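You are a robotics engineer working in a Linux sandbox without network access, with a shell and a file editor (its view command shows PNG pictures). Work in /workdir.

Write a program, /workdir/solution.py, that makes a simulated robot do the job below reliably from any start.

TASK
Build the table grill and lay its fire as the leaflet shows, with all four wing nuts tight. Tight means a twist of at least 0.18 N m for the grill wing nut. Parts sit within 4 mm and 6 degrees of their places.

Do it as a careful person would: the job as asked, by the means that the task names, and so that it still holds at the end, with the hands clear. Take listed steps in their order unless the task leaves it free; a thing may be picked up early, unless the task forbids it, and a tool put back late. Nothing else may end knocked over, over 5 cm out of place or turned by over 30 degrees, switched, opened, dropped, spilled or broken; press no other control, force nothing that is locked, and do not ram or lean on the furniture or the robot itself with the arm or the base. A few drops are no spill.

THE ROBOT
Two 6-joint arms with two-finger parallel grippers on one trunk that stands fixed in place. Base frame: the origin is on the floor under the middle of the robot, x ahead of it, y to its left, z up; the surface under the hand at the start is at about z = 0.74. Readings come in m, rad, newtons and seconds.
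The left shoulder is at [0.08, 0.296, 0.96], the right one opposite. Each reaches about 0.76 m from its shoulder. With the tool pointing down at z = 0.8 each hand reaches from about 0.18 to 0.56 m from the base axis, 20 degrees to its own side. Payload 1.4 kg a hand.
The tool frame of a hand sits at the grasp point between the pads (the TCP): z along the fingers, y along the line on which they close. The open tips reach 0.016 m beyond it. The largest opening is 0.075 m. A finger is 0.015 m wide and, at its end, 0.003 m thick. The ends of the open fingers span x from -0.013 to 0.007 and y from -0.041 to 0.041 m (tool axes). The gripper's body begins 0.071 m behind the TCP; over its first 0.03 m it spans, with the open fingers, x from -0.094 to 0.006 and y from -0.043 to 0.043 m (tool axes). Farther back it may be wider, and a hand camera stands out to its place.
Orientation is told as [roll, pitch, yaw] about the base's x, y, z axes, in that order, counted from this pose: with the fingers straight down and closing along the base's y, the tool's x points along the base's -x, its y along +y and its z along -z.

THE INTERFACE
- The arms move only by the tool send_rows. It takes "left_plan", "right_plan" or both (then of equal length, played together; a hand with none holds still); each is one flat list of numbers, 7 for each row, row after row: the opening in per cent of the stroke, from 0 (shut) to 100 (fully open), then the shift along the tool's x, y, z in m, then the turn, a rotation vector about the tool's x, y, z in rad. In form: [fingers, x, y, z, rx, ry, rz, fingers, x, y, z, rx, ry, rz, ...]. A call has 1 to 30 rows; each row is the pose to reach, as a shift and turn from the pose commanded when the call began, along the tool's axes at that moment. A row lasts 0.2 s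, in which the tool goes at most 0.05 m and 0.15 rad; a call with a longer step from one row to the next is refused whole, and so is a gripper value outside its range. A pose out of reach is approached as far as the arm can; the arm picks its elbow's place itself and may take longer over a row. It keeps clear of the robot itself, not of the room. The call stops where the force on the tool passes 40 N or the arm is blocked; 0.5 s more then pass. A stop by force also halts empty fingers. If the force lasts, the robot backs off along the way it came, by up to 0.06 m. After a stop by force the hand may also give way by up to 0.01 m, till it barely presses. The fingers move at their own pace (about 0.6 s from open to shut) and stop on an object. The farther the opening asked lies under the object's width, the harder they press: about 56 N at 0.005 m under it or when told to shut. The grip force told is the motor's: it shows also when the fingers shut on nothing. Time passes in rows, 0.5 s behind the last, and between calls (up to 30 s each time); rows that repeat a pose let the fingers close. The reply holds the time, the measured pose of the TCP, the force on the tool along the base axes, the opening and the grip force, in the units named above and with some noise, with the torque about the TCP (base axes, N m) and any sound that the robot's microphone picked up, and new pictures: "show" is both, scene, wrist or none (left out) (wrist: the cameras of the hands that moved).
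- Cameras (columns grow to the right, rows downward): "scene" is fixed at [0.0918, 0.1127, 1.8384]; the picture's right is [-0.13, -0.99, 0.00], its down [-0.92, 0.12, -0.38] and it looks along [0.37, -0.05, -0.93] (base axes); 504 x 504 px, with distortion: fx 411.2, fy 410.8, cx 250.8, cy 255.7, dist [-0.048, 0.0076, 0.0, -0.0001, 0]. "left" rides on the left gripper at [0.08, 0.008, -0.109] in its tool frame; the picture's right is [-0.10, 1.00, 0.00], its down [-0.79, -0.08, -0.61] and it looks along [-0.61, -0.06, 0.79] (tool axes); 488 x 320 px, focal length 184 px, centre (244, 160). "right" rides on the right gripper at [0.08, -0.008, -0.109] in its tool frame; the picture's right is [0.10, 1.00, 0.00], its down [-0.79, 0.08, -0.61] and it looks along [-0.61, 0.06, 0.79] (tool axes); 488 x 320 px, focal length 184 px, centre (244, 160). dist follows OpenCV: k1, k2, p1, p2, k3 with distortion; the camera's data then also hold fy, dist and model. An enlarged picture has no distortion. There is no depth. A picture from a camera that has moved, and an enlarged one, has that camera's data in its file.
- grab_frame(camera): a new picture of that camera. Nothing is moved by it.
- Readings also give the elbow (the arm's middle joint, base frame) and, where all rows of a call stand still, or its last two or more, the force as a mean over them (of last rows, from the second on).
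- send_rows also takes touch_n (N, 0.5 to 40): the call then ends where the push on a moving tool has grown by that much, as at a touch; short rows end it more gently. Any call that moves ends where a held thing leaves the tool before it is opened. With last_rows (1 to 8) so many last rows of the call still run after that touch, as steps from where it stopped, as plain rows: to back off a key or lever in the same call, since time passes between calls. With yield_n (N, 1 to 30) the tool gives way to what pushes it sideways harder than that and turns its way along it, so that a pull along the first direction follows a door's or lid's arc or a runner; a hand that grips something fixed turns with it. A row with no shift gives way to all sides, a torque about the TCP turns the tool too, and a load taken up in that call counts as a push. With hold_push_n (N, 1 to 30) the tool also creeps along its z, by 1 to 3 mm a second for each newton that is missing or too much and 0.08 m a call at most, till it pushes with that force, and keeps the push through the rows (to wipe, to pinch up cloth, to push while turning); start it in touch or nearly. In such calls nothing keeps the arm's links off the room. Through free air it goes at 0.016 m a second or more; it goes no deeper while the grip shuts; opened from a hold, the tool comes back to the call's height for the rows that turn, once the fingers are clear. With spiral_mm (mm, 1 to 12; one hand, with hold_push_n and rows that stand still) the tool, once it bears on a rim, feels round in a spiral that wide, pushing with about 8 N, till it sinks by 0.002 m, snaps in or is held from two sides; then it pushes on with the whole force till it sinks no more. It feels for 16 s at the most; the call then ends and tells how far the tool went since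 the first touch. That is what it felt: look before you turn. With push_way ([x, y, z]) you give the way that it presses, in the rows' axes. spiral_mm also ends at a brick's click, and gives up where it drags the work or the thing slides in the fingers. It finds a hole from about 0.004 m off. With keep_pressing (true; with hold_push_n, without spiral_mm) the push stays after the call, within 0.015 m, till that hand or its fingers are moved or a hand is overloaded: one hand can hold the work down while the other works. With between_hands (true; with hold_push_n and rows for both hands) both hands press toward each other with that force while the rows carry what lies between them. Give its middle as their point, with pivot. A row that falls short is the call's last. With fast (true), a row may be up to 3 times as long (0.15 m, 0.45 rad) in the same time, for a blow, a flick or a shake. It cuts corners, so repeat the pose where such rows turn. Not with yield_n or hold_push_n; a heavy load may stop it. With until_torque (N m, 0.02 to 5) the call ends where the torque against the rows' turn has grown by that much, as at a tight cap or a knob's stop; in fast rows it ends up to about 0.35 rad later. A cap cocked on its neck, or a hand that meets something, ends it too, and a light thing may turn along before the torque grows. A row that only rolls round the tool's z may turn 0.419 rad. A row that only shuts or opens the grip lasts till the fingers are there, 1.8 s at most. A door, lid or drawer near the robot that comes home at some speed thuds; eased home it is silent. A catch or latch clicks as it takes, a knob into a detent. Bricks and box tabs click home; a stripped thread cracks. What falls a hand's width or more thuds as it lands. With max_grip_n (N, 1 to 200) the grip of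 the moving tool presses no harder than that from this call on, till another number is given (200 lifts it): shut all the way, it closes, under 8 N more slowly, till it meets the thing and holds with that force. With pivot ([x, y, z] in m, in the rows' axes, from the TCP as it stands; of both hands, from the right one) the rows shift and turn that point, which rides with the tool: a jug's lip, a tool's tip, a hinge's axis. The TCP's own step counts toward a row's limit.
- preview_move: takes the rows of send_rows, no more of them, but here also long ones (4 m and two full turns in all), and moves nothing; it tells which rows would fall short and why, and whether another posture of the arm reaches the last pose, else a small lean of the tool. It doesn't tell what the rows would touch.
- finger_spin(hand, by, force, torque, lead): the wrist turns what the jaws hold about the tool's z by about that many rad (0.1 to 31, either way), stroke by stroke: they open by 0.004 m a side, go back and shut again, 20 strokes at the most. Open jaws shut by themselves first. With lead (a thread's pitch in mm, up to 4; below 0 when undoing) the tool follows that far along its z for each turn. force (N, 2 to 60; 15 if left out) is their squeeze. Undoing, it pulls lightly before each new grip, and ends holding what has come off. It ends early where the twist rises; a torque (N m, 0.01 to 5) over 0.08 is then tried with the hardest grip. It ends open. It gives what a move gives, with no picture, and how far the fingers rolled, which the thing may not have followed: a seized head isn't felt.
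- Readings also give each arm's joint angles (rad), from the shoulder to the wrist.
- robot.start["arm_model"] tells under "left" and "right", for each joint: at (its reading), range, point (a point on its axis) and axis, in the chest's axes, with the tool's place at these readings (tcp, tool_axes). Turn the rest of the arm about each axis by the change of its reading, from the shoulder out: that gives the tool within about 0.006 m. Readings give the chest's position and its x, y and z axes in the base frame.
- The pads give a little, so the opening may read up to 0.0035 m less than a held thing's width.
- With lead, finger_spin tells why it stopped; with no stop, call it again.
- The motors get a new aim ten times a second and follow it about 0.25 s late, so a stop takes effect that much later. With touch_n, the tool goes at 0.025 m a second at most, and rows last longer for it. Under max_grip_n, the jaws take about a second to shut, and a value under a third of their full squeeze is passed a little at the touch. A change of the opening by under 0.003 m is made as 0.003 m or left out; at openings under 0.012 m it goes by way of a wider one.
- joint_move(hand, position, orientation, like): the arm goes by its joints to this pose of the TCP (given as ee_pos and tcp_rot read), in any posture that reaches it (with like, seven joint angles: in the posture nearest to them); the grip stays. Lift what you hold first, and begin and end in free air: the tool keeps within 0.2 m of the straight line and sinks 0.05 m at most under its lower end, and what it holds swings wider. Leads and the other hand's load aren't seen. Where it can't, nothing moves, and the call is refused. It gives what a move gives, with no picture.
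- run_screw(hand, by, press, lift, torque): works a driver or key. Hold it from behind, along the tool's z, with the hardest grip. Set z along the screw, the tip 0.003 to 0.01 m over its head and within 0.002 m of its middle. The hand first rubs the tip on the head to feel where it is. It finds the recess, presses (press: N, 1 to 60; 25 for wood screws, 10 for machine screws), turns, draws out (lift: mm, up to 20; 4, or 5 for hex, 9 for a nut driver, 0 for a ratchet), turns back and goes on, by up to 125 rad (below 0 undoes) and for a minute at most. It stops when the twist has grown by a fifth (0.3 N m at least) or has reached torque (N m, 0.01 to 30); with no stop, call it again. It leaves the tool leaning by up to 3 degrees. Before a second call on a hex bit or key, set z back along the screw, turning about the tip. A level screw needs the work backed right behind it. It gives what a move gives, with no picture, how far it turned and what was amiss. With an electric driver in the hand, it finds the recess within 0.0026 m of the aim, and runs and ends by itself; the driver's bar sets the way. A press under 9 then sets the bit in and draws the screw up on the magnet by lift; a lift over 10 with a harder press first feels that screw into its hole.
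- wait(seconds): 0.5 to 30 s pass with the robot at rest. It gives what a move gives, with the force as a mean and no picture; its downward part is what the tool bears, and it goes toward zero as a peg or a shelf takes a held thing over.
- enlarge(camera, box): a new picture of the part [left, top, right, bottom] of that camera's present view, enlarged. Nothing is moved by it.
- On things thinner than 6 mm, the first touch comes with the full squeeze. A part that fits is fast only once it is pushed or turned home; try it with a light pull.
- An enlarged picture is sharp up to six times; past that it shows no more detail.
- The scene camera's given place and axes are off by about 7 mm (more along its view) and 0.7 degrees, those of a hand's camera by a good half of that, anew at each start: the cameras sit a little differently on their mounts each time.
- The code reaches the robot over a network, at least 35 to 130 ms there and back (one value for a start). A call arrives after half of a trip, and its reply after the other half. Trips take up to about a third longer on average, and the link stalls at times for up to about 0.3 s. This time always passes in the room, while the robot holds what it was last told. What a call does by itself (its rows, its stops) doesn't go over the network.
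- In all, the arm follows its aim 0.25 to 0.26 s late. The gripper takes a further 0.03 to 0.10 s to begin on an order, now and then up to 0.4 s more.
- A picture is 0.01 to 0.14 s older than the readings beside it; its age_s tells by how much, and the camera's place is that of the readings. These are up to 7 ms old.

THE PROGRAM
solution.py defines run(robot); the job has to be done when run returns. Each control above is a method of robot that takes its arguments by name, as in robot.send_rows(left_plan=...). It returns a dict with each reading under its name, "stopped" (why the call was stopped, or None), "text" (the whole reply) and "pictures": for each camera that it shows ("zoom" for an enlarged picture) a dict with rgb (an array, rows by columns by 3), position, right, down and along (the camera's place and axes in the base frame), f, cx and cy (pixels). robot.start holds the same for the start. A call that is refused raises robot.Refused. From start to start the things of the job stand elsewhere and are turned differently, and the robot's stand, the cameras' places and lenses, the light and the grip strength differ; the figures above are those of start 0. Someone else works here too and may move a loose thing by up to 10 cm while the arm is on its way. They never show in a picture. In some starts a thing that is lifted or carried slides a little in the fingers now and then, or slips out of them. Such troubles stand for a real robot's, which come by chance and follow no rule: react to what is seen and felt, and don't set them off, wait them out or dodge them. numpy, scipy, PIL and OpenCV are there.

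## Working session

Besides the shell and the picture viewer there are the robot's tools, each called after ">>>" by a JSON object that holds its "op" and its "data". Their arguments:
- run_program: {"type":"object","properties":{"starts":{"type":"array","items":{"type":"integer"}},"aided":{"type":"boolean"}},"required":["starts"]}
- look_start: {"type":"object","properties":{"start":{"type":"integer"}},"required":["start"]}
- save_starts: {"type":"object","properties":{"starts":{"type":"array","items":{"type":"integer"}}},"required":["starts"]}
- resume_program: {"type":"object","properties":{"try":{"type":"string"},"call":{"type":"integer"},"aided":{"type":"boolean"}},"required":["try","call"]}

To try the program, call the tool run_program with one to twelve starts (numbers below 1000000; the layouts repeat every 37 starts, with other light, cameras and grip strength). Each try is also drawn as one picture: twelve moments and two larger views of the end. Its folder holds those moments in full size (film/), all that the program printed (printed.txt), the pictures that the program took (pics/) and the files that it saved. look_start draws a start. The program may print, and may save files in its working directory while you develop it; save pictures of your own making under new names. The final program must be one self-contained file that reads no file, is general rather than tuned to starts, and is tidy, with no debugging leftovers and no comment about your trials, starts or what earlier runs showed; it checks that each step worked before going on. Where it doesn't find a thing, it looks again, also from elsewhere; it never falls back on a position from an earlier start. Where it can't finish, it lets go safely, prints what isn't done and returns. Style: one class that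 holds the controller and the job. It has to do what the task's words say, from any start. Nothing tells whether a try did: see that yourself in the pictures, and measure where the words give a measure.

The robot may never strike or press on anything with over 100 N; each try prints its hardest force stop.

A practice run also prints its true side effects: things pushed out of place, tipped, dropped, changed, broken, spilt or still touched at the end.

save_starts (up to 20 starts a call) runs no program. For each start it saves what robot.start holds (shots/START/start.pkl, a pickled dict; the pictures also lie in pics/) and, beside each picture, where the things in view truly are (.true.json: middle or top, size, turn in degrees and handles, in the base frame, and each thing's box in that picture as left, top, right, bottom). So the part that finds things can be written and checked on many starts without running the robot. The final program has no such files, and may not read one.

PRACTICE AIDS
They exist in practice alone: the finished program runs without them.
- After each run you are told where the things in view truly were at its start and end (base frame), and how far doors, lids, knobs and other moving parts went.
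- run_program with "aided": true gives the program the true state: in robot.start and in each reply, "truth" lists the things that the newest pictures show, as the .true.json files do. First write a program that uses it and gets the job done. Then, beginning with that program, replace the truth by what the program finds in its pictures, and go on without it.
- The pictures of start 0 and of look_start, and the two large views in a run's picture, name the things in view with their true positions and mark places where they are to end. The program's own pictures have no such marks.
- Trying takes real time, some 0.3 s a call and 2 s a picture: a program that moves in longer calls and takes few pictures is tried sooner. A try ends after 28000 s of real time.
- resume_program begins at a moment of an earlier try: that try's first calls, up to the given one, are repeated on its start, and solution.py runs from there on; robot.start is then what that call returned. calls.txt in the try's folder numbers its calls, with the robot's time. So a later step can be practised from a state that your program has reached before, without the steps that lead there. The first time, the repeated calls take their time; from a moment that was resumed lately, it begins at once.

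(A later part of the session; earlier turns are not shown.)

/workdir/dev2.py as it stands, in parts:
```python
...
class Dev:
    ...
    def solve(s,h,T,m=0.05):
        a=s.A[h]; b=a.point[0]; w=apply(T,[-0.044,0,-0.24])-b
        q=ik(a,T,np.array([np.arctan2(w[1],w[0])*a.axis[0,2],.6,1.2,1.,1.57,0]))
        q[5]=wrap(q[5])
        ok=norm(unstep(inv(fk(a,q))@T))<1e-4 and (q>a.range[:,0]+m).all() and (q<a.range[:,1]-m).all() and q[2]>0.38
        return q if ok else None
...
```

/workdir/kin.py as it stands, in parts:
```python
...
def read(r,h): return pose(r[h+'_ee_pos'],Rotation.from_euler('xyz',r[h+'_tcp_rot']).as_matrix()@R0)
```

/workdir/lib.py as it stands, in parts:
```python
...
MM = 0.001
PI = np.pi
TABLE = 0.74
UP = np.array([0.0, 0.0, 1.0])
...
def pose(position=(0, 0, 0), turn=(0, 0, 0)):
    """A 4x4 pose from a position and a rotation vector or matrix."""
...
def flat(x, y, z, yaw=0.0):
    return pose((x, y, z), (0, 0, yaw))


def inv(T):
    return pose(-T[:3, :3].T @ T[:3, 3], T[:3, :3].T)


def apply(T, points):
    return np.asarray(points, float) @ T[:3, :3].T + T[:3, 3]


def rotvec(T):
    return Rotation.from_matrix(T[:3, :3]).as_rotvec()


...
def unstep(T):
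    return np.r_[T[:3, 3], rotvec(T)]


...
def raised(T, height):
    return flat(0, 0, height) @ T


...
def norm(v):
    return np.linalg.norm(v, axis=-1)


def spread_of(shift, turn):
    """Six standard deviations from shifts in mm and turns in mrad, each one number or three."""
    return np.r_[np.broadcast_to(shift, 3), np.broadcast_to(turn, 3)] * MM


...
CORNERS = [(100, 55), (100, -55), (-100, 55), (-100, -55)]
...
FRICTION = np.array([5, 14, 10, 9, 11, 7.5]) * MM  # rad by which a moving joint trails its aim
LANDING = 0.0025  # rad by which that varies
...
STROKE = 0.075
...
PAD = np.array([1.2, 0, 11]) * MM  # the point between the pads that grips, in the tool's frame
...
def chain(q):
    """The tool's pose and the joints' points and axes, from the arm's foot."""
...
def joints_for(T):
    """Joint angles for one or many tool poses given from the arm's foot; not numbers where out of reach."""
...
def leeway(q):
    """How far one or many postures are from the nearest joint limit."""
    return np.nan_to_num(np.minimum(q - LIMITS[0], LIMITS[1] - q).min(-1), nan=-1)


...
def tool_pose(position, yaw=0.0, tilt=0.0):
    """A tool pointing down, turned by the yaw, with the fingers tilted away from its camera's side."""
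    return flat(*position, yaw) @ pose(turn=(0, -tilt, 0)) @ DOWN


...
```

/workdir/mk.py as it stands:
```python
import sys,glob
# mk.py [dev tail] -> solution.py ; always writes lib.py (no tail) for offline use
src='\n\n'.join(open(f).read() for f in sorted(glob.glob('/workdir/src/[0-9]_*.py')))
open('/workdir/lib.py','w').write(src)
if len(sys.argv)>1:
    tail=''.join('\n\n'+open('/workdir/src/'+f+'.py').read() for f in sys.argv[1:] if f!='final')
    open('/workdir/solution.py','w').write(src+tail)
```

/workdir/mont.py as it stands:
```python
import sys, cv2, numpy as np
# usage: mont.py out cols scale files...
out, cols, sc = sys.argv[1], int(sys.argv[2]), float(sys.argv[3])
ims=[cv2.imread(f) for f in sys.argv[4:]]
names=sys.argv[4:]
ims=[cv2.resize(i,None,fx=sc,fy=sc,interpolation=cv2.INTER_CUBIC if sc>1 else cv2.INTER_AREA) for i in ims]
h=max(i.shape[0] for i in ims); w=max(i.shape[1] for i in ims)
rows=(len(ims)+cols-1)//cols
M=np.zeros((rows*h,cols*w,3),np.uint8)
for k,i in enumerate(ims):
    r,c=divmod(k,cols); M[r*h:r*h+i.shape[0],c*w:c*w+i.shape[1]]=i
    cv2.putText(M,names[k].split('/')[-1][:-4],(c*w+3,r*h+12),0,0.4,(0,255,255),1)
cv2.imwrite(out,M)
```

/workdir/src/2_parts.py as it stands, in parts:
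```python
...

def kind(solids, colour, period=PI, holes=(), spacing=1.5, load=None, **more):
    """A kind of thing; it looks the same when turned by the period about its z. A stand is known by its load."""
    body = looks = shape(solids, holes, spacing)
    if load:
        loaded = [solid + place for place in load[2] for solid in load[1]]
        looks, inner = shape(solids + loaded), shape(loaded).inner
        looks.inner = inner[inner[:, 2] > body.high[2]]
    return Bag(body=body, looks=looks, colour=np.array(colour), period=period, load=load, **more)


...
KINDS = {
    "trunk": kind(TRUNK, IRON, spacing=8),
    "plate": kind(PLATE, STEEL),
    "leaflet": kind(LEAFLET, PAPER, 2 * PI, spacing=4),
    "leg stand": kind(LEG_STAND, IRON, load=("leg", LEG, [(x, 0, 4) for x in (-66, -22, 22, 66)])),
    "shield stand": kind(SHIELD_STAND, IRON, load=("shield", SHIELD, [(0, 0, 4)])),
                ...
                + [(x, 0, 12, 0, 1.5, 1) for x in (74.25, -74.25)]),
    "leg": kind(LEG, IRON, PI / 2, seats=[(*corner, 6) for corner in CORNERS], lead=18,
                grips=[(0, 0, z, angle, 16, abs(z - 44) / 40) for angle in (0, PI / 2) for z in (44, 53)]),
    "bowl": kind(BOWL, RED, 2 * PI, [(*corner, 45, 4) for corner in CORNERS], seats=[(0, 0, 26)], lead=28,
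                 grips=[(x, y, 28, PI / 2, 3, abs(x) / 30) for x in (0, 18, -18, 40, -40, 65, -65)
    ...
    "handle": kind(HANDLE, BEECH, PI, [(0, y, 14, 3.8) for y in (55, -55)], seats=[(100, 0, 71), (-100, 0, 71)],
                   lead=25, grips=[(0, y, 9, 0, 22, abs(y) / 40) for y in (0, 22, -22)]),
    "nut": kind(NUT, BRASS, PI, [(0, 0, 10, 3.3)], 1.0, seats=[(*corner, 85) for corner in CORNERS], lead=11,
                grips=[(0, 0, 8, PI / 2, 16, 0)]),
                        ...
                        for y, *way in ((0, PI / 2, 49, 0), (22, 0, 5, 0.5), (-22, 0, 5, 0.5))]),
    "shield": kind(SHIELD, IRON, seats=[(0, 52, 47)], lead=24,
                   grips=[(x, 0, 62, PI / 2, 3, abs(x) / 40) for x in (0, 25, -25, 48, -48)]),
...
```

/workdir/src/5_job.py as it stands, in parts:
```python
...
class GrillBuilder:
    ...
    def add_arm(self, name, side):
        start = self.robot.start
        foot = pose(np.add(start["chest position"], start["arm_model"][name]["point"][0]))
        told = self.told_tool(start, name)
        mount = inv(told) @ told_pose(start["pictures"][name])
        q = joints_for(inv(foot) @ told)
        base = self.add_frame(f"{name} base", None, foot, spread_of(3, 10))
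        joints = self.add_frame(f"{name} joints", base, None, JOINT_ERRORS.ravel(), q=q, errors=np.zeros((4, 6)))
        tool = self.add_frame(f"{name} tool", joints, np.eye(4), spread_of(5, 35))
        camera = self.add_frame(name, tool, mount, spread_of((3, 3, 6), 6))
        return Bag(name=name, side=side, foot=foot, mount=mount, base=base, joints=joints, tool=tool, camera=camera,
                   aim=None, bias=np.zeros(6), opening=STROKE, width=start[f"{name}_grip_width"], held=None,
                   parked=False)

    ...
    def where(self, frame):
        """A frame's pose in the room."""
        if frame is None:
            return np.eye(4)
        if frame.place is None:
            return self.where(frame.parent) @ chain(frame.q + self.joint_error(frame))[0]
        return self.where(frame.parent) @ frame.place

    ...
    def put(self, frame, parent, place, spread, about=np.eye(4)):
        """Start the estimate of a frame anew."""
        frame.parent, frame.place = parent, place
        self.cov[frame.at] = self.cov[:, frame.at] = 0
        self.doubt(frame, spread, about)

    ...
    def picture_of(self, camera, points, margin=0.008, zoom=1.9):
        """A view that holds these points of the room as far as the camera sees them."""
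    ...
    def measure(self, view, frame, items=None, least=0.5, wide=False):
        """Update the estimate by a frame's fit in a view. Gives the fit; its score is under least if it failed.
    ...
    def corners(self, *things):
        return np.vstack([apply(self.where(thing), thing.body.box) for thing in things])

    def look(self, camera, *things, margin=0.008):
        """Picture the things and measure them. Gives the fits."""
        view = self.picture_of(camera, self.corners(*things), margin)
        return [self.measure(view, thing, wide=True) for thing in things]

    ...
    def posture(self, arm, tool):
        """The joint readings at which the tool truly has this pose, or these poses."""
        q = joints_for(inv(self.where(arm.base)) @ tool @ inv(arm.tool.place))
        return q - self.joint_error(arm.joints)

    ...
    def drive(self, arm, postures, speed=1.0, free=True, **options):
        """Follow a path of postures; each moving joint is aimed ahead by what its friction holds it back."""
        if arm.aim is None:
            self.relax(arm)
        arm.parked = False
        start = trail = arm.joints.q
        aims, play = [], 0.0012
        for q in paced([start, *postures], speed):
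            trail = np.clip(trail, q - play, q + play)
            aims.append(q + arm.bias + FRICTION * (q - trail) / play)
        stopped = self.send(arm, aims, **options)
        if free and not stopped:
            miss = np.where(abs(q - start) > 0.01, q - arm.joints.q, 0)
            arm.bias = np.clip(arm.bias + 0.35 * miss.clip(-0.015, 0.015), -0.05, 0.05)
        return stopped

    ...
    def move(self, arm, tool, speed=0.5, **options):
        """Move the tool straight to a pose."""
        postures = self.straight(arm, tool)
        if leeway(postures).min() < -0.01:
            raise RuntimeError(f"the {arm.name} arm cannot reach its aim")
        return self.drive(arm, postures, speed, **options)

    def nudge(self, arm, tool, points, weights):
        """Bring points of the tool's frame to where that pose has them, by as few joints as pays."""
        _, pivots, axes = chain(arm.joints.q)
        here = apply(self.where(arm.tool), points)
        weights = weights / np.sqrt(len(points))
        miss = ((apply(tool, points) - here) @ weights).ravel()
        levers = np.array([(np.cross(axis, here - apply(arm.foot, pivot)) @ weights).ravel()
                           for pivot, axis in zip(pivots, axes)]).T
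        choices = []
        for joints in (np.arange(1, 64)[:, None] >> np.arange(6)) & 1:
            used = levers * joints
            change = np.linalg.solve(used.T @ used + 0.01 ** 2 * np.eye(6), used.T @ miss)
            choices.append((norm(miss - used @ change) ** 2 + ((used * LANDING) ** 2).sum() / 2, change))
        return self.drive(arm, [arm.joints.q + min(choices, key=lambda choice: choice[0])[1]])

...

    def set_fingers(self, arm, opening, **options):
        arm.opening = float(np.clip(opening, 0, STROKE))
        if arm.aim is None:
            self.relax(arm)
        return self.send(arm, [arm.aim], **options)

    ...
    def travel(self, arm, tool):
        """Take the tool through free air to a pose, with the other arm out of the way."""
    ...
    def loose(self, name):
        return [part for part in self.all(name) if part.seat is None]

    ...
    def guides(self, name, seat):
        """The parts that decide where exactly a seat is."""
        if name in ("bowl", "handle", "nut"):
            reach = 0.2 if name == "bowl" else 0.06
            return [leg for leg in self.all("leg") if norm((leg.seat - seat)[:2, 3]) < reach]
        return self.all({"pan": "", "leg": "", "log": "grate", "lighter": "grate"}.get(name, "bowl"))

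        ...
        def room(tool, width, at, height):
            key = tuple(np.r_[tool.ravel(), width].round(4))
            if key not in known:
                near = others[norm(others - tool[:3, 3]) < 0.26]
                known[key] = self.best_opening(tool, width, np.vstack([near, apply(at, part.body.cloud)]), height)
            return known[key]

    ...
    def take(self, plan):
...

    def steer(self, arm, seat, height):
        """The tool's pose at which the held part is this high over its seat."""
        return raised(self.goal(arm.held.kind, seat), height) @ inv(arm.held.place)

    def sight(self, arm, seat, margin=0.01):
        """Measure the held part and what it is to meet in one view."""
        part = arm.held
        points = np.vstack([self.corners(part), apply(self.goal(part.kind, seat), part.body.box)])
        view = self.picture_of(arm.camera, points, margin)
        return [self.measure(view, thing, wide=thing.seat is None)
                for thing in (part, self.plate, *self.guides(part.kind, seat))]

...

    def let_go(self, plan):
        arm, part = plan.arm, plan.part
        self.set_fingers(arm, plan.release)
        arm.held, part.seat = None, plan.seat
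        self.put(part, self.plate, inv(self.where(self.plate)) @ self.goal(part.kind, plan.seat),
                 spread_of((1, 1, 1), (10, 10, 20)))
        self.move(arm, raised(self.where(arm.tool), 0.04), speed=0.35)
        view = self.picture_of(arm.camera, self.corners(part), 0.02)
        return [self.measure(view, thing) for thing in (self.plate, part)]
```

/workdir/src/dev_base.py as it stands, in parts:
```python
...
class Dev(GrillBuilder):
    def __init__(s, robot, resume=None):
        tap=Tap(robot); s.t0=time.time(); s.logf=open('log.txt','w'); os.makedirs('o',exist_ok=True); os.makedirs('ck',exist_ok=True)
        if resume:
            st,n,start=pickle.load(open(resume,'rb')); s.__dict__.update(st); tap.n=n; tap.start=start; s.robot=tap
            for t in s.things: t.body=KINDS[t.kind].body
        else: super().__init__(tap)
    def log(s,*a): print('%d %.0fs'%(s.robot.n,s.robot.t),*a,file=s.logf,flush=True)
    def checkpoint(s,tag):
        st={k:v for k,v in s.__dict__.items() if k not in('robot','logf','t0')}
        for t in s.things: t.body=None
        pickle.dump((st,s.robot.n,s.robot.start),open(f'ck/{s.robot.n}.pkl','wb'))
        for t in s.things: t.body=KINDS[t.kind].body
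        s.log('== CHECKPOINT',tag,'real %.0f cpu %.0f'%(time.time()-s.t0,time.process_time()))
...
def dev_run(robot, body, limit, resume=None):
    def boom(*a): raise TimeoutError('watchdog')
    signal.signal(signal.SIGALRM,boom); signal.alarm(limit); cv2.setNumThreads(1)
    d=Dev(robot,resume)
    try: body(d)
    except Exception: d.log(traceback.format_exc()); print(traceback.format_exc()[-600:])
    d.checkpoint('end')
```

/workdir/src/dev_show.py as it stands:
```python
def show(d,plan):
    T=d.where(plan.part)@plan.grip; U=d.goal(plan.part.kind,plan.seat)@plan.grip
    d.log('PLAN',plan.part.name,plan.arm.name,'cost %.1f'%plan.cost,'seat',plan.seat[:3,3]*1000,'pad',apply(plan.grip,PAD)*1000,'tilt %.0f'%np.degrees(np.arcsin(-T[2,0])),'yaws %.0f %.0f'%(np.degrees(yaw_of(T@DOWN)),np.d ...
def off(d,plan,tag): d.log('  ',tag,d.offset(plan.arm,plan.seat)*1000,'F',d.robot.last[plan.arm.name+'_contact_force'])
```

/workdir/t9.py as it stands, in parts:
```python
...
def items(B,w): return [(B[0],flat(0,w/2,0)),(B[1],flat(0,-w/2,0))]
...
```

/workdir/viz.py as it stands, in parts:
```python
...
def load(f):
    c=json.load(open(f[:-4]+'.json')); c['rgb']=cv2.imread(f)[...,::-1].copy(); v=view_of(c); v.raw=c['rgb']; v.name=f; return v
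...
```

```bash
cd /workdir; for s in 0 1; do grep -v "   see " runs/015_start$s/log.txt | grep -v CHECK | cut -c1-130 | sed 's/  */ /g' | sed -n 4,90p; done
```

```text
53 69s PLAN pan 4 left cost 0.0 seat [0. 0. 6.] pad [ 0. -39.2 12. ] tilt -0 yaws 29 -89 22 22
73 93s high [-1.3 0.9 21.2 18.4 8.2 3.5] F [-0.1, -1.0, 1.6]
89 101s low [ 0.1 -1.4 4.3 0.2 -2.2 -1.5] F [5.8, -4.4, -2.4]
92 102s dip [-1.3 -0.2 0.8 6.3 6.1 -1. ] F [-4.8, 3.5, -0.1]
96 105s RESULT [ 0. -1.1 -0.2 -0.8 1.2 -1.2]
96 105s PLAN leg 8 left cost 3.6 seat [100. 55. 6.] pad [ 0. 0. 44.] tilt 30 yaws 1 1 36 36
112 120s high [ 2.7 -1.8 39.2 3.7 0.5 -11.8] F [-4.0, 4.6, 1.0]
126 129s low [ 0.3 0.1 17.9 -1.9 2.3 6.2] F [5.4, -5.0, -0.6]
128 130s dip [ 0.4 0.2 17.5 -1.3 3.5 5.6] F [1.2, -0.7, 1.7]
130 132s push [ 1.7 -0.5 13.7 -1.2 -8.3 -2.2] F [1.4, -1.1, 1.9]
144 140s low [ 1. -0.8 23. -8.4 -5.8 -0.3] F [3.3, -3.4, 0.2]
146 142s dip [-1.1 1. 17.4 -0.2 2.4 -2.3] F [-5.7, 4.9, 0.8]
148 143s push [ 1.9 -0.5 11.5 -4.3 -10. 5.1] F [-5.1, 5.6, 0.2]
150 145s bottom [ 1.9 -0.5 -0.3 -4.2 -8.6 -1.7] F [-8.2, 7.1, 0.6]
153 147s RESULT [ 0. 0. 0.1 0.3 -1.1 11.8]
153 147s PLAN leg 9 left cost 0.9 seat [100. -55. 6.] pad [ 0. 0. 44.] tilt 15 yaws 0 1 36 36
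170 163s high [ -0.9 -0.5 39.6 -0.9 -15.4 3.2] F [1.6, -0.4, 1.2]
184 171s low [ 0.4 0. 18.6 3.1 -12.6 -4.1] F [2.9, -3.4, -0.9]
186 173s dip [ 0.8 0. 18.4 3.3 -12.7 -4.6] F [-0.4, 1.6, 1.4]
188 174s push [ 1.4 -1.1 18.4 -7.1 -9.2 -0.3] F [-1.2, 1.1, 4.5]
200 181s low [ 1.4 -1.5 21.3 0.5 -3.1 -3.8] F [4.1, -4.4, -0.1]
202 182s dip [-0.8 0.1 15.2 5.9 5.4 -4.5] F [-5.9, 7.8, -0.4]
204 184s push [-1.1 0.1 8.1 2. 2.4 0.8] F [2.7, -3.4, -0.3]
206 185s bottom [-0.6 0. 0.5 1.4 2.1 -0.5] F [-0.1, -1.1, 3.2]
209 188s RESULT [-0.1 -0. 0.2 0.4 -0.2 1.9]
209 188s PLAN leg 10 left cost 1.3 seat [-100. 55. 6.] pad [ 0. 0. 44.] tilt -15 yaws 90 91 36 36
221 200s high [ 2.1 3.5 37.5 8.7 1.2 7.8] F [7.2, -1.1, -1.1]
234 207s low [ 1.8 -0.1 22.1 -2.9 -7.9 1.2] F [1.0, 0.2, -0.5]
236 209s dip [ 1.3 0. 20.9 -2. -3. 2.7] F [-3.5, 1.0, 2.3]
238 210s push [ 1.5 -0.1 20.3 -1.3 -6.5 -3.6] F [4.1, 1.1, 7.7]
240 211s low [ 1.5 -0.3 21.8 -1.5 -5.7 1.7] F [7.0, -0.8, -1.8]
242 213s dip [ 1.5 -0.1 21.1 -2.8 -5.1 2.6] F [-3.3, 0.7, 2.2]
244 214s push [ 1.7 -0.1 20.3 -1.5 -8.5 -3.7] F [-0.2, 0.3, 8.9]
250 218s low [ 2.3 -0.4 23.2 -2.9 -5.8 9. ] F [-6.0, 0.5, -1.6]
252 219s dip [ 2.1 -0.3 21.4 -3. 0.4 8.9] F [-9.5, 1.1, 1.8]
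254 221s push [ 2.3 -0.5 20.8 -1.8 -4.4 -0.3] F [4.6, 0.7, 7.0]
256 222s low [ 2.1 -0.6 22.2 -2. -11.5 -1. ] F [9.1, -0.8, -0.8]
258 223s dip [ 2.2 -0.5 21.2 -3.7 -10.2 -1.1] F [-1.8, 0.5, 3.4]
260 225s push [ 2.4 -0.5 20.7 -5.3 -9.7 1.4] F [5.6, 1.3, 7.3]
264 227s low [ 1.9 -0.4 21.7 5.9 -10.1 -3.2] F [-3.5, 0.5, 0.4]
266 228s dip [ 2. -0.3 20.8 4.2 -8.7 -2.3] F [0.0, 0.3, 3.0]
268 230s push [ 2.7 -0.8 20.6 -8.8 -9.7 0.8] F [0.6, 0.5, 4.1]
281 237s low [ 1.9 -0.1 22.3 0.2 -10.6 -11.3] F [-1.3, -0.4, -0.6]
283 239s dip [ 2.1 0. 20.9 -0.1 -9.5 -11.8] F [1.1, -0.4, 1.8]
285 240s push [ 2.5 -0.3 20.3 -3.7 -7.1 -3.9] F [2.8, 0.7, 6.2]
293 244s low [ 1.5 -0.3 21.2 -4.8 -20.5 -26.8] F [0.1, 0.2, -1.3]
295 246s dip [ 1.6 -0.4 20.8 -5.2 -20.4 -25.7] F [-2.8, 0.1, 1.7]
297 248s push [ 2.3 -0.5 19.9 -4.1 -12.2 -4. ] F [1.9, 1.4, 8.8]
299 250s bottom [ 2.7 -0.7 19.7 -15. -11.3 3.6] F [-0.3, 2.7, 10.1]
302 252s RESULT [-0. 0. -0. 0. 0. 0.]
302 252s PLAN leg 11 left cost 1.6 seat [-100. -55. 6.] pad [ 0. 0. 44.] tilt -23 yaws 90 -89 36 36
319 272s high [ 2.5 -2.5 38.5 -12.9 -9.8 5.1] F [1.6, -0.9, 0.9]
333 280s low [ 0.4 -1.6 20.2 -3.3 2.8 10.3] F [-4.5, 4.7, 1.0]
335 282s dip [ 0.4 -1.6 20.1 -0.2 7.9 9.1] F [-2.9, 2.9, 4.0]
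337 284s push [-0.4 0.3 9.9 3.8 7. -6. ] F [1.3, -0.1, 1.3]
351 292s low [ 0.2 -0.7 20.6 -1. 1. 3.1] F [-0.2, -0.4, 0.3]
353 294s dip [-0.4 0. 16.9 3.9 7. 2.9] F [-2.6, 2.1, 1.1]
355 295s push [-0.2 0.4 9.7 0.4 0.2 -2.7] F [3.3, -3.2, 1.0]
357 297s bottom [-0.4 0.3 1.2 2.5 -1. 1.4] F [-5.1, 4.8, 5.3]
360 299s RESULT [ 0.3 0.1 0.5 3.8 -2.9 0.8]
360 299s PLAN bowl 3 left cost 0.0 seat [ 0. 0. 26.] pad [ 0. 48.5 28. ] tilt -0 yaws -81 -89 23 23
388 314s high [-10.9 -4.8 37.2 -7.6 42.3 -3.7] F [-2.5, 2.9, -2.4]
413 323s low [-0.5 -1.8 30.2 -8.8 7.7 0.4] F [-1.4, 1.7, -4.6]
418 324s dip [-4.4 -0.2 18.2 -2. 34.2 2. ] F [-0.7, 0.3, -3.0]
423 327s bottom [1.1 0.6 1. 4.6 5.9 4.4] F [-1.3, -0.1, 4.7]
429 330s RESULT [ 0.2 -0. 0.2 6.1 -3.4 1.5]
429 330s PLAN handle 15 right cost 1.2 seat [100. 0. 71.] pad [0. 0. 9.] tilt 7 yaws 107 1 30 42
449 355s high [ -1.7 -1. 45. -10. -6. 4.2] F [4.1, 2.0, 0.6]
452 356s low [ 1.2 -0.1 28.8 1.8 -6.2 -1.6] F [-4.6, -3.8, 0.3]
455 358s dip [ -0.7 -1.1 21.5 -10.2 6.8 0. ] F [-7.4, -4.3, -0.2]
458 360s bottom [ 0.4 0.7 -0.2 -1.5 -0.5 1.5] F [0.7, 0.5, 1.6]
462 363s RESULT [-0.3 0.1 -0.1 -1.8 -0.4 0.4]
462 363s PLAN handle 14 left cost 0.7 seat [-100. 0. 71.] pad [0. 0. 9.] tilt -0 yaws -89 1 35 42
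484 387s high [ 1.2 -2.6 44.9 -3.5 -4.7 -3.2] F [-5.2, 1.8, -1.2]
501 396s low [ 1.1 0.2 27.2 6.7 -7.1 1.4] F [8.9, -3.3, -1.1]
504 397s dip [ 0.2 0.5 23.9 9.5 0.6 1. ] F [-2.2, 1.1, 0.4]
507 399s push [-0.7 0.4 16.5 3.6 -1.9 -2.1] F [-1.0, 0.4, 0.8]
510 401s bottom [-0.1 -0.5 0.5 1.7 -3.4 3.8] F [1.6, -0.8, 4.1]
514 404s RESULT [-0.4 -0.1 0.1 3. -0.1 -0.4]
56 69s PLAN pan 4 left cost 0.0 seat [0. 0. 6.] pad [ 0. -39.2 12. ] tilt -0 yaws 71 -94 22 22
75 93s high [ -2.7 -2.1 24.7 -17.3 9.6 2.3] F [1.2, -0.2, 3.0]
86 98s low [ 1.3 -2.2 8.1 -6.6 1. -2.2] F [0.0, -1.2, -0.8]
89 100s dip [-1.4 -0.1 1.8 3.9 17.4 -2.1] F [-2.7, 2.1, 1.3]
92 101s push [-0.1 -0.8 0.2 6.3 5.4 -1.9] F [3.2, -2.7, 5.0]
96 104s RESULT [-1.3 0. -0.2 -2.1 1. -0.4]
96 104s PLAN leg 8 left cost 0.1 seat [-100. -55. 6.] pad [ 0. 0. 44.] tilt -0 yaws -90 -93 36 36
109 117s high [ -0.4 -4.9 38.2 -11.9 -1.7 -12.2] F [-3.0, 2.1, 0.9]
119 124s low [ 0.7 -0.6 20.4 -5.6 -5.8 6.9] F [6.2, -4.8, -2.6]
121 125s dip [ 0.3 -0.2 16.1 -2.4 -0.2 8. ] F [-2.1, 2.3, -0.6]
123 127s push [-0.2 -0.1 6.9 -1.5 0.2 -1.3] F [2.1, -2.8, 0.4]
137 136s low [ -0. -2.7 23.1 -17.5 2.7 -1.5] F [6.2, -5.4, 0.1]
139 138s dip [ -1.4 -1.6 20. -11.7 9.3 -2.6] F [-0.2, -0.2, 2.3]
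141 139s push [-0.1 0.6 11.9 -1.1 0.6 2. ] F [2.0, -1.5, 0.1]
143 141s bottom [-0.1 0.1 1.7 5.4 -5.5 -2.3] F [5.0, -4.8, 4.7]
146 144s RESULT [-0.2 -0.1 0.4 -1.1 -1.5 0.5]
146 144s PLAN leg 9 left cost 0.0 seat [100. 55. 6.] pad [ 0. 0. 44.] tilt -0 yaws -90 -3 36 36
160 157s high [ 0.6 -0.3 38.5 -7.2 -2.7 -1.6] F [-0.6, 0.1, -1.3]
165 161s low [ 2.3 -0.7 21.6 -4.5 -10.1 14.3] F [2.8, -0.3, -2.0]
167 162s dip [ 0. 0.2 15.9 -0.6 6.9 14.7] F [-3.1, 1.3, 0.8]
169 163s push [ 0.5 0.1 11.2 1.6 4.3 4.7] F [-0.2, 0.6, 1.4]
173 166s low [ 2.8 -0.8 21.7 -3.2 -9.9 -3.1] F [0.4, -0.1, -1.7]
175 167s dip [-0. -0.1 16.3 -0.2 6.3 -3.8] F [-1.3, 0.7, 0.2]
177 169s push [ 0.6 0.2 10.6 1. -2.9 0.4] F [0.6, -0.7, 1.6]
179 170s bottom [ 0.4 -0.3 0.3 -1.6 1.6 -1.9] F [0.6, -0.1, 2.8]
182 173s RESULT [-0.1 -0. 0. -1.4 -1. -0.3]
182 173s PLAN leg 10 left cost 0.0 seat [100. -55. 6.] pad [ 0. 0. 44.] tilt -0 yaws -90 -3 36 36
194 186s high [ 1.4 -0.2 34.6 2.4 -0.7 0.1] F [9.4, -1.5, -1.3]
207 195s low [ 1.9 -0.8 20.7 2.4 -13.2 14.5] F [3.0, -1.4, -1.8]
209 196s dip [ 1.2 -0.6 18.1 2.7 -9.2 14.2] F [-2.7, 0.1, 0.3]
211 198s push [ 0.9 0.3 12.3 -0.8 -5.7 3.8] F [0.2, -0.8, 1.9]
217 202s low [ 2.1 -0.4 21.9 0.5 -13.9 15.1] F [5.2, -1.7, -0.9]
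219 203s dip [ 1.2 -0.2 19.3 1.6 -8. 14.8] F [-2.9, 0.3, 0.6]
221 205s push [ 0.8 -0.2 12.8 -1.6 -5.9 2.5] F [-0.7, -0.2, 1.1]
223 206s bottom [ 0.9 -0. -0.2 -0.7 -6. 1.2] F [-1.6, 1.5, 1.2]
226 209s RESULT [-0.1 -0. 0.1 -0.7 -0.9 1.2]
226 209s PLAN leg 11 left cost 0.1 seat [-100. 55. 6.] pad [ 0. 0. 44.] tilt -7 yaws 90 -3 36 36
239 225s high [ 2.2 -0.2 39.3 1.4 -11.1 0.4] F [0.9, -0.1, 1.4]
247 230s low [ 1.8 -1.7 22.5 -11.2 -5.8 -22. ] F [0.8, -0.5, 1.4]
249 232s dip [ -0.1 -0.1 15.9 -1.2 5.3 -21.7] F [1.8, -2.7, 0.8]
251 233s push [-0.1 0.2 9.3 0.4 -1.1 -2.4] F [1.4, -1.9, 0.9]
263 241s low [ 2. -1.1 21.8 -1.1 -8. -5.1] F [-2.3, 1.5, -1.0]
265 242s dip [ 1.5 -0.3 19.2 3.6 -4.1 -6.4] F [-5.3, 3.6, 1.1]
267 244s push [ 1.7 -0.6 18.9 -5.4 1.4 3.7] F [2.7, -3.3, 5.5]
273 248s low [ 1.7 -1.5 22.2 -9.6 -5.2 9.5] F [-4.9, 4.3, -0.6]
275 249s dip [ 1. -0.6 19.1 -4.1 -0.7 10.7] F [-1.8, 1.3, 0.7]
277 251s push [-0.2 -0. 11. 1.3 -2.4 -2.7] F [-1.8, 2.3, 0.3]
279 252s bottom [ 0. -0.4 1.3 -0.9 1. 2.4] F [-1.3, 0.6, 2.6]
282 255s RESULT [ 0. 0.2 0.2 1.4 -0. -0.8]
282 255s PLAN bowl 3 left cost 0.1 seat [ 0. 0. 26.] pad [ 0. -48.5 28. ] tilt 8 yaws 64 -93 23 23
310 274s high [ 2. -2.6 43.2 -6.7 -6.6 -4.9] F [0.4, 0.0, -1.7]
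336 285s low [ 2.8 0.2 31.2 4.1 -22.4 -2.9] F [5.5, -3.2, -4.4]
341 287s dip [ 3.6 -0.5 29.9 2. -22.9 -2.5] F [-2.8, 1.7, -1.0]
346 290s push [-0.2 -0.5 27.8 -4. 6.7 -2. ] F [0.3, -2.5, 6.2]
351 291s low [ 1.1 -0.7 30.5 -0.8 -13.1 -0.6] F [9.8, -4.6, -4.2]
356 293s dip [ 0.7 -0.9 29.8 -2.3 -11.5 0.7] F [0.1, 0.6, -0.7]
361 296s push [ 0.6 -2. 27.7 -14.6 -8.8 1. ] F [0.7, -0.5, 7.1]
372 300s low [ 0.3 -0.1 29.2 -4.7 -10.5 0.6] F [8.5, -3.6, -4.5]
377 302s dip [ 0.9 -0.6 27.3 -5.2 -13.4 0.6] F [-0.5, -0.3, -1.3]
382 304s push [ 1.1 0.2 9.1 -7.2 -5.4 -7.2] F [-0.2, 1.5, -1.8]
387 306s bottom [ 1.2 -1. 1.4 -0. -12. -3.3] F [-1.6, 1.4, -1.1]
393 310s RESULT [ 0.1 -0.1 0.1 -0.1 1. 1.8]
393 310s PLAN handle 15 left cost 0.7 seat [-100. 0. 71.] pad [0. 0. 9.] tilt 0 yaws -103 -3 30 42
412 326s high [ 1.8 -0.2 47.1 10.6 -6. -5.2] F [-7.4, 5.3, -1.9]
426 333s low [ 1.1 -0.8 30.2 -11.9 -3.5 1.5] F [-7.8, 5.6, -2.2]
429 335s dip [-0.2 0.1 24. -0.1 8.7 1.4] F [-0.9, 1.5, 0.2]
432 337s push [ 0.6 0.5 20. 4.1 0.7 1. ] F [-1.5, 1.9, 0.2]
435 339s bottom [-0.1 -0.6 0.8 -0.8 0.3 1.1] F [1.3, -0.1, 2.8]
439 342s RESULT [ 0.4 -0.1 0.4 3.9 0.1 3.4]
439 342s PLAN handle 14 left cost 0.6 seat [100. 0. 71.] pad [0. 0. 9.] tilt -0 yaws 75 -3 30 42
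457 357s high [ 1. -2. 44.9 -4.3 -1.5 -0.3] F [-6.4, 0.8, -1.2]
473 365s low [ 0.2 -1.1 29.1 -13.7 -2.5 -1.6] F [4.2, -0.9, -0.2]
476 367s dip [-1.6 -0.6 22.8 -8.2 14.2 -2. ] F [0.8, -0.5, 0.3]
479 368s push [ 0.4 0.8 17.6 4.4 1.5 2.9] F [-0.7, -0.3, 1.7]
482 370s bottom [ 0.6 -0.5 0.1 -3. 0.5 0.4] F [2.1, 1.3, 2.8]
486 374s RESULT [-0.4 0.2 0.2 -1. -0.4 -2.1]
```

```bash
cd /workdir; sed -n '/PLAN leg 10/,/^238 .*push/p' runs/015_start0/log.txt | grep "see" | cut -c1-110 | sed 's/  */ /g'; ls runs/015_start0/o | awk '$1>"0209" && $1<"0240"' | tr '\n' ' '; python3 mont.py v/m.png 3 1 runs/015_start0/o/{0215,0219,0238}.jpg
```

```text
211 192s see leg 10 0.49 98 [2.6 0.7 0.4 1.5 3.6 0.7] m1.1
213 193s see leg 10 0.82 142 [-0. 0.1 -0.2 0.3 0.1 0.1] m0.1
215 195s see leg 10 0.79 150 [-0.2 0.1 -0.2 -0.7 -0.4 -0.3] m0.2
219 198s see leg 10 0.78 146 [ 0.2 -0. 0.9 0.9 2.4 -7.7] m0.3
221 200s see leg 10 0.80 111 [-0. -0. 0. -0. 1.1 3.2] m0.3
221 200s see plate 1 0.76 416 [ 1.4 -2.3 -0.3 -4.1 -0.9 -2.7] m0.9
223 201s see leg 10 0.76 139 [-0.1 0. -0.1 0.4 -0.1 -0.8] m0.2
223 201s see plate 1 0.83 123 [ 2.9 -2.3 -1. -4.9 -3.6 -3.7] m2.9
227 203s see leg 10 0.76 140 [-0. 0. -0.1 -0.1 -0.6 0.4] m0.2
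227 203s see plate 1 0.83 173 [-0.6 0.4 -0.6 0.4 0. 0.4] m0.8
231 206s see leg 10 0.75 140 [ 0.1 -0. -0. 0. -0.7 0. ] m0.3
231 206s see plate 1 0.82 132 [ 0.3 -0.7 -0.8 -1.6 -0.3 -0.6] m0.9
234 207s see leg 10 0.76 140 [-0. -0. 0. -0. 0.4 -0.6] m0.1
234 207s see plate 1 0.83 152 [ 0.1 0.3 0. 1.5 -0.6 -0.2] m0.4
236 209s see leg 10 0.76 139 [-0.1 0. -0.1 -0. -0.2 1.1] m0.3
236 209s see plate 1 0.81 136 [-0.1 -0.3 -0.6 -1.2 -0.1 0.7] m0.7
238 210s see leg 10 0.77 140 [-0. 0. -0. -0.1 0.3 0.6] m0.1
238 210s see plate 1 0.84 126 [ 0.9 -0.3 -0.3 -0.3 -0.9 -1. ] m1.4
0209.jpg 0211.jpg 0213.jpg 0215.jpg 0219.jpg 0221.jpg 0223.jpg 0227.jpg 0231.jpg 0234.jpg 0236.jpg 0238.jpg 
```

View /workdir/v/m.png

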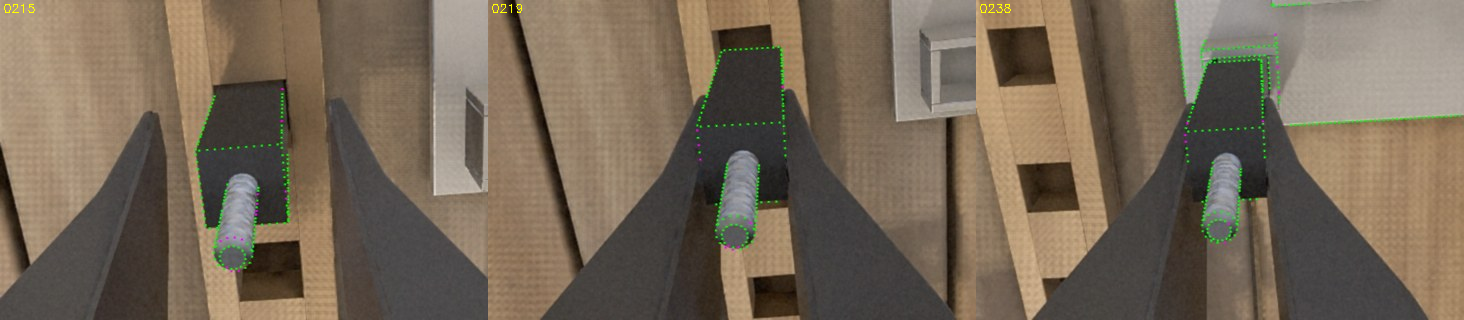

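```bash
cd /workdir; cat > t19.py <<'E'
from lib import *
import json,glob
yaws=np.radians(np.arange(-180,181,5))
for s in range(12):
    t=json.load(open(glob.glob(f'shots/{s}/pics/*scene.true.json')[0]))
    t=t if isinstance(t,list) else t['things']
    p=[x for x in t if 'plate' in x['name']]
    if not p: print(s,'no plate'); continue
    p=p[0]; c=p.get('middle'); P=flat(c[0],c[1],TABLE,np.radians([v for k,v in p.items() if 'turn' in k][0]))
    out=[]
    for cx,cy in CORNERS:
        pt=apply(P,(cx*MM,cy*MM,.098)); best=[]
        for tilt in (0,.26,.52):
            r=0
            for side in (1,-1):
                foot=pose((.06,.3*side,.919))
                T=np.array([tool_pose(pt,y,tilt)@pose(-PAD) for y in yaws])
                r=max(r,(leeway(joints_for(inv(foot)@T))>.03).sum()*5)
            best.append(r)
        out.append('(%.2f,%.2f)%s'%(pt[0],pt[1],best))
    print(s,*out)
E
python3 t19.py
```

```text
Traceback (most recent call last):
  File "/workdir/t19.py", line 9, in <module>
    p=p[0]; c=p.get('middle'); P=flat(c[0],c[1],TABLE,np.radians([v for k,v in p.items() if 'turn' in k][0]))
                                      ~^^^
TypeError: 'NoneType' object is not subscriptable
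```

```bash
cd /workdir; python3 -c "
import json,glob
t=json.load(open(glob.glob('shots/0/pics/*scene.true.json')[0])); print(str(t)[:420])"; sed -i "s/c=p.get('middle')/c=[v for k,v in p.items() if k in('middle','centre','center','position','pos','at','xyz')][0]/" t19.py; python3 t19.py 2>&1 | tail -14
```

```text
{'time_s': 0.0, 'things': [{'name': 'grill foot plate', 'centre': [0.464, 0.054, 0.752], 'size': [0.24, 0.15, 0.024], 'yaw': 90.0, 'tilt': 0, 'foot_top_z': [0.74, 0.764], 'box': [214, 249, 294, 308]}, {'name': 'ash pan', 'centre': [0.373, 0.306, 0.748], 'size': [0.15, 0.08, 0.016], 'yaw': -151.0, 'tilt': 0, 'foot_top_z': [0.74, 0.756], 'box': [155, 306, 199, 349]}, {'name': 'grill leg', 'centre': [0.585, 0.231, 0.789
Traceback (most recent call last):
  File "/workdir/t19.py", line 9, in <module>
    p=p[0]; c=[v for k,v in p.items() if k in('middle','centre','center','position','pos','at','xyz')][0]; P=flat(c[0],c[1],TABLE,np.radians([v for k,v in p.items() if 'turn' in k][0]))
                                                                                                                                             ~~~~~~~~~~~~~~~~~~~~~~~~~~~~~~~~~~~~~~~^^^
IndexError: list index out of range
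```

```bash
cd /workdir; sed -i "s/\[v for k,v in p.items() if 'turn' in k\]\[0\]/p['yaw']/" t19.py; python3 t19.py 2>&1 | tail -14
```

```text
0 (0.41,0.15)[np.int64(245), np.int64(230), np.int64(210)] (0.52,0.15)[np.int64(150), np.int64(230), np.int64(200)] (0.41,-0.05)[np.int64(245), np.int64(235), np.int64(215)] (0.52,-0.05)[np.int64(25), np.int64(110), np.int64(160)]
1 (0.45,0.02)[np.int64(150), np.int64(230), np.int64(205)] (0.34,0.02)[np.int64(245), np.int64(230), np.int64(215)] (0.46,0.22)[np.int64(245), np.int64(230), np.int64(215)] (0.35,0.22)[np.int64(245), np.int64(230), np.int64(205)]
2 (0.53,0.04)[0, 0, np.int64(140)] (0.42,0.04)[np.int64(245), np.int64(230), np.int64(215)] (0.53,0.24)[np.int64(190), np.int64(230), np.int64(210)] (0.42,0.24)[np.int64(245), np.int64(230), np.int64(215)]
3 (0.41,-0.01)[np.int64(245), np.int64(230), np.int64(215)] (0.30,-0.00)[np.int64(245), np.int64(230), np.int64(215)] (0.42,0.19)[np.int64(245), np.int64(230), np.int64(210)] (0.31,0.20)[np.int64(250), np.int64(230), np.int64(210)]
4 (0.47,0.01)[np.int64(100), np.int64(225), np.int64(185)] (0.36,0.01)[np.int64(245), np.int64(230), np.int64(215)] (0.47,0.21)[np.int64(240), np.int64(230), np.int64(210)] (0.36,0.21)[np.int64(250), np.int64(230), np.int64(210)]
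5 (0.27,0.13)[np.int64(250), np.int64(230), np.int64(210)] (0.38,0.13)[np.int64(245), np.int64(230), np.int64(210)] (0.28,-0.07)[np.int64(250), np.int64(230), np.int64(215)] (0.39,-0.07)[np.int64(245), np.int64(230), np.int64(215)]
6 (0.57,-0.03)[0, 0, np.int64(90)] (0.46,-0.03)[np.int64(155), np.int64(230), np.int64(205)] (0.56,0.17)[np.int64(45), np.int64(145), np.int64(165)] (0.45,0.17)[np.int64(245), np.int64(230), np.int64(215)]
7 (0.36,0.04)[np.int64(245), np.int64(230), np.int64(215)] (0.46,0.08)[np.int64(245), np.int64(230), np.int64(215)] (0.43,-0.15)[np.int64(240), np.int64(230), np.int64(210)] (0.53,-0.11)[np.int64(70), np.int64(210), np.int64(180)]
8 (0.53,-0.04)[0, 0, np.int64(140)] (0.42,-0.03)[np.int64(240), np.int64(230), np.int64(215)] (0.56,0.16)[np.int64(40), np.int64(135), np.int64(165)] (0.45,0.17)[np.int64(245), np.int64(230), np.int64(215)]
9 (0.45,0.03)[np.int64(175), np.int64(230), np.int64(205)] (0.35,0.05)[np.int64(245), np.int64(230), np.int64(215)] (0.48,0.23)[np.int64(245), np.int64(230), np.int64(215)] (0.38,0.25)[np.int64(245), np.int64(230), np.int64(210)]
10 (0.57,-0.09)[0, 0, np.int64(125)] (0.46,-0.09)[np.int64(240), np.int64(230), np.int64(215)] (0.56,0.11)[0, 0, np.int64(145)] (0.45,0.11)[np.int64(245), np.int64(230), np.int64(215)]
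11 (0.46,-0.13)[np.int64(245), np.int64(230), np.int64(215)] (0.35,-0.13)[np.int64(245), np.int64(230), np.int64(215)] (0.45,0.07)[np.int64(245), np.int64(235), np.int64(215)] (0.34,0.07)[np.int64(245), np.int64(230), np.int64(215)]
```

```bash
cd /workdir; python3 - <<'E'
p='src/5_job.py'; s=open(p).read()
a=s.index("    def nudge(self"); b=s.index("    def set_fingers(self")
s=s[:a]+'''    def nudge(self, arm, tool, points, upward):
        """Bring points of the tool's frame to where that pose has them, by as few joints as pays."""
        _, pivots, axes = chain(arm.joints.q)
        here = apply(self.where(arm.tool), points)
        weights = np.array([1, 1, upward]) / np.sqrt(len(points))
        miss = ((apply(tool, points) - here) * weights).ravel()
        levers = np.array([(np.cross(axis, here - apply(arm.foot, pivot)) * weights).ravel()
                           for pivot, axis in zip(pivots, axes)]).T
        choices = []
        for joints in (np.arange(1, 64)[:, None] >> np.arange(6)) & 1:
            used = levers * joints
            change = np.linalg.solve(used.T @ used + 0.01 ** 2 * np.eye(6), used.T @ miss)
            choices.append((norm(miss - used @ change) ** 2 + ((used * LANDING) ** 2).sum() / 2, change))
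        return self.drive(arm, [arm.joints.q + min(choices, key=lambda choice: choice[0])[1]])

    def settle(self, arm, tool, points, within, upward=1.0, tries=5):
        """Nudge till no point is farther than this from its place. Tells whether that was so from the first."""
        for done in range(tries):
            miss = (apply(tool, points) - apply(self.where(arm.tool), points)) * (1, 1, upward)
            if norm(miss).max() < within:
                return done == 0
            self.nudge(arm, tool, points, upward)
        return False

'''+s[b:]
s=s.replace("aims.append(q + arm.bias + FRICTION * (q - trail) / play)","aims.append(q + arm.bias + arm.friction * (q - trail) / play)")
s=s.replace("""            miss = np.where(abs(q - start) > 0.01, q - arm.joints.q, 0)
            arm.bias = np.clip(arm.bias + 0.35 * miss.clip(-0.015, 0.015), -0.05, 0.05)
""","""            miss = np.where(abs(q - start) > 0.01, q - arm.joints.q, 0).clip(-0.015, 0.015)
            arm.bias = np.clip(arm.bias + 0.3 * miss, -0.05, 0.05)
            arm.friction = np.clip(arm.friction + 0.08 * miss * (q - trail) / play, 0.4 * FRICTION, 2 * FRICTION)
""")
s=s.replace("aim=None, bias=np.zeros(6), opening=STROKE, width=start[f\"{name}_grip_width\"], held=None,\n                   parked=False)","aim=None, bias=np.zeros(6), friction=FRICTION, opening=STROKE, width=start[f\"{name}_grip_width\"],\n                   held=None, parked=False)")
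a=s.index("    def sight(self"); b=s.index("    def let_go(self")
s=s[:a]+'''    def sight(self, arm, seat):
        """Measure the held part and what it is to meet in one view."""
        part = arm.held
        view = self.picture_of(arm.camera, self.corners(part, self.plate))
        return [self.measure(view, thing, wide=thing.seat is None)
                for thing in (part, self.plate, *self.guides(part.kind, seat))]

    def offset(self, arm, seat):
        """The held part's step from its seat, in the axes of the room."""
        goal, actual = self.goal(arm.held.kind, seat), self.where(arm.held)
        return np.r_[(actual - goal)[:3, 3], rotvec(actual @ inv(goal))]

    def hover(self, plan, shift):
        """Line the held part up at this shift from its seat."""
        arm, part = plan.arm, plan.part
        foot = apply(part.place, part.body.box[part.body.box[:, 2] < 0.001])
        self.move(arm, self.steer(arm, plan.seat, shift), speed=0.3)
        for _ in range(2):
            self.sight(arm, plan.seat)
            if self.settle(arm, self.steer(arm, plan.seat, shift), foot, KINDS[part.kind].play * MM, 0.3, 3):
                break

    def lower(self, plan, shift, speed=0.1):
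        """Lower the held part toward this shift from its seat. Gives the step from the seat that is then seen."""
        self.move(plan.arm, self.steer(plan.arm, plan.seat, shift), speed, free=False)
        self.sight(plan.arm, plan.seat)
        return self.offset(plan.arm, plan.seat)

    def enter(self, plan):
        """Bring the held part into what guides it; each try that lands on the rim teaches the next its aim."""
        this = KINDS[plan.part.kind]
        lead = touch = this.lead * MM
        aside = np.zeros(2)
        for attempt in range(10):
            self.hover(plan, (*aside, touch + 0.004))
            offset = self.lower(plan, (*aside, touch - this.push * MM))
            if offset[2] < lead - 0.0025:
                return
            touch = np.clip(offset[2], lead, lead + 0.004)
            dither = 0.0002 * min(attempt, 4) * np.array([np.cos(2.4 * attempt), np.sin(2.4 * attempt)])
            aside = np.clip(aside - 0.6 * (offset[:2] - dither), -0.003, 0.003)
        raise RuntimeError(f"the {plan.part.kind} does not go in")

    def twist(self, arm, centre, angle, sink, speed=1.0, **options):
        """Turn the tool clockwise about the upright through a point, and let it sink meanwhile."""
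        start = pose(-centre) @ self.where(arm.tool)
        tools = [flat(*(centre - UP * sink * share), -angle * share) @ start for share in np.linspace(0, 1, 25)[1:]]
        return self.drive(arm, self.posture(arm, np.array(tools)), speed, free=False, **options)

'''+s[b:]
s=s.replace('''    def steer(self, arm, seat, height):
        """The tool's pose at which the held part is this high over its seat."""
        return raised(self.goal(arm.held.kind, seat), height) @ inv(arm.held.place)''','''    def steer(self, arm, seat, shift):
        """The tool's pose at which the held part has this shift from its seat."""
        return pose(shift) @ self.goal(arm.held.kind, seat) @ inv(arm.held.place)''')
open(p,'w').write(s)
p='src/2_parts.py'; s=open(p).read()
s=s.replace("def kind(solids, colour, period=PI, holes=(), spacing=1.5, load=None, **more):","def kind(solids, colour, period=PI, holes=(), spacing=1.5, load=None, play=1.2, push=9, **more):")
s=s.replace("period=period, load=load, **more)","period=period, load=load, play=play, push=push, **more)")
s=s.replace("lead=18,","lead=18, play=0.6,").replace("lead=28,","lead=28, push=20,").replace("lead=11,","lead=11, play=0.6,").replace("lead=24,","lead=24, play=0.6,").replace("lead=25,","lead=25, play=0.9,")
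open(p,'w').write(s)
E
sed -i 's/            for t in s.things: t.body=KINDS\[t.kind\].body\n        else/&/' src/dev_base.py
python3 - <<'E'
p='/workdir/src/dev_base.py'; s=open(p).read()
s=s.replace("""            for t in s.things: t.body=KINDS[t.kind].body
        else:""","""            for t in s.things: t.body=KINDS[t.kind].body
            for a in s.arms: a.__dict__.setdefault('friction',FRICTION)
        else:""")
open(p,'w').write(s)
E
cat > src/dev_x3.py <<'E'
def body(d):
    seats=min(d.seats('nut'),key=lambda s:d.goal('nut',s[0])[0,3]+abs(d.goal('nut',s[0])[1,3]-.2)); goals=[d.goal('nut',s) for s in seats]
    best=None
    for part in d.loose('nut'):
      for i,g in enumerate(goals):
        p=d.plan(part,[g],.03,limit=best.cost if best else 3)
        if p:
            c=g[:3,3]; T=np.array([flat(*c,-a)@pose(-c)@g@p.grip for a in np.linspace(0,3.3,12)])
            if leeway(d.posture(p.arm,T)).min()>.05: best=p; p.seat=seats[i]
    plan=best; show(d,plan); arm=plan.arm; part=plan.part; h=arm.name
    d.take(plan); d.log('width',arm.width,'place',unstep(part.place@plan.grip)*1000)
    d.travel(arm,d.steer(arm,plan.seat,UP*.03)); d.sight(arm,plan.seat); off(d,plan,'high')
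    d.hover(plan,UP*.015); off(d,plan,'low'); d.checkpoint('hover nut')
    d.lower(plan,UP*.002); off(d,plan,'pushed')
    c=d.goal('nut',plan.seat)[:3,3]
    for k in range(4):
        r=d.twist(arm,c,PI/4,.001,speed=.7); d.sight(arm,plan.seat); off(d,plan,'turned'); d.log(r,d.robot.last[h+'_ft_torque'])
    d.checkpoint('turned')
    W=d.where(part); d.set_fingers(arm,.05); arm.held=None
    d.put(part,d.plate,inv(d.where(d.plate))@W,spread_of(1,(30,30,60)))
    d.move(arm,raised(d.where(arm.tool),.025),.3); d.look(arm.camera,d.plate,part); d.log('free',unstep(inv(plan.seat)@part.place)*1000)
def run(robot): dev_run(robot,body,600,resume='/workdir/runs/015_start1/ck/486.pkl')
E
python3 mk.py dev_base dev_show dev_x3; tail -2 runs/015_start1/calls.txt | cut -c1-100
```

```text
485 373.8 s enlarge
486 373.8 s enlarge
```

>>> {"op": "resume_program", "data": {"try": "015_start1", "call": 486}}

```text
start 1: the program ran to its end; ended at 412 s after 47 calls; force stops 0; side effects: none; picture: runs/016_start1/film.png
truly, at the start (base frame, m): grill foot plate middle [0.4, 0.121, 0.752], turned -93.0 degrees; ash pan middle [0.297, 0.546, 0.748], turned -108.0 degrees; grill leg middle [0.535, 0.281, 0.789], turned -90.0 degrees; grill leg middle [0.535, 0.237, 0.789], turned -90.0 degrees; grill leg middle [0.535, 0.193, 0.789], turned -90.0 degrees; grill leg middle [0.535, 0.149, 0.789], turned -90.0 degrees; fire bowl middle [0.529, 0.493, 0.762], turned 64.0 degrees; grill handle middle [0.273, 0.197, 0.747], turned -15.0 degrees; grill handle middle [0.237, 0.009, 0.747], turned -13.0 degrees; charcoal grate middle [0.524, -0.173, 0.747], turned 168.0 degrees; charcoal log middle [0.21, -0.299, 0.754], turned 27.0 degrees; charcoal log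 middle [0.293, -0.278, 0.754], turned 97.0 degrees; charcoal log middle [0.61, -0.303, 0.754], turned -61.0 degrees; wood-wool firelighter middle [0.267, -0.126, 0.755], turned -56.0 degrees; wood-wool firelighter middle [0.291, -0.003, 0.755], turned -77.0 degrees; cooking rack middle [0.356, -0.12, 0.759], turned -98.0 degrees
truly, at the end (base frame, m): grill foot plate middle [0.4, 0.121, 0.752], turned -93.0 degrees; ash pan middle [0.4, 0.121, 0.754], turned 87.0 degrees; grill leg middle [0.351, 0.224, 0.791], turned -5.0 degrees; grill leg middle [0.46, 0.218, 0.791], turned -3.0 degrees; grill leg middle [0.34, 0.024, 0.791], turned 177.0 degrees; fire bowl middle [0.4, 0.12, 0.788], turned -93.0 degrees; grill handle middle [0.406, 0.22, 0.818], turned -93.0 degrees; grill handle middle [0.394, 0.021, 0.818], turned 87.0 degrees; charcoal grate middle [0.524, -0.173, 0.747], turned 168.0 degrees; charcoal log middle [0.21, -0.299, 0.754], turned 27.0 degrees; charcoal log middle [0.293, -0.278, 0.754], turned 97.0 degrees; charcoal log middle [0.61, -0.303, 0.754], turned -61.0 degrees; wood-wool firelighter middle [0.267, -0.126, 0.755], turned -56.0 degrees; wood-wool firelighter middle [0.291, -0.003, 0.755], turned -77.0 degrees; cooking rack middle [0.356, -0.12, 0.759], turned -98.0 degrees; wind shield middle [0.534, 0.045, 0.783], turned -90.0 degrees
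```

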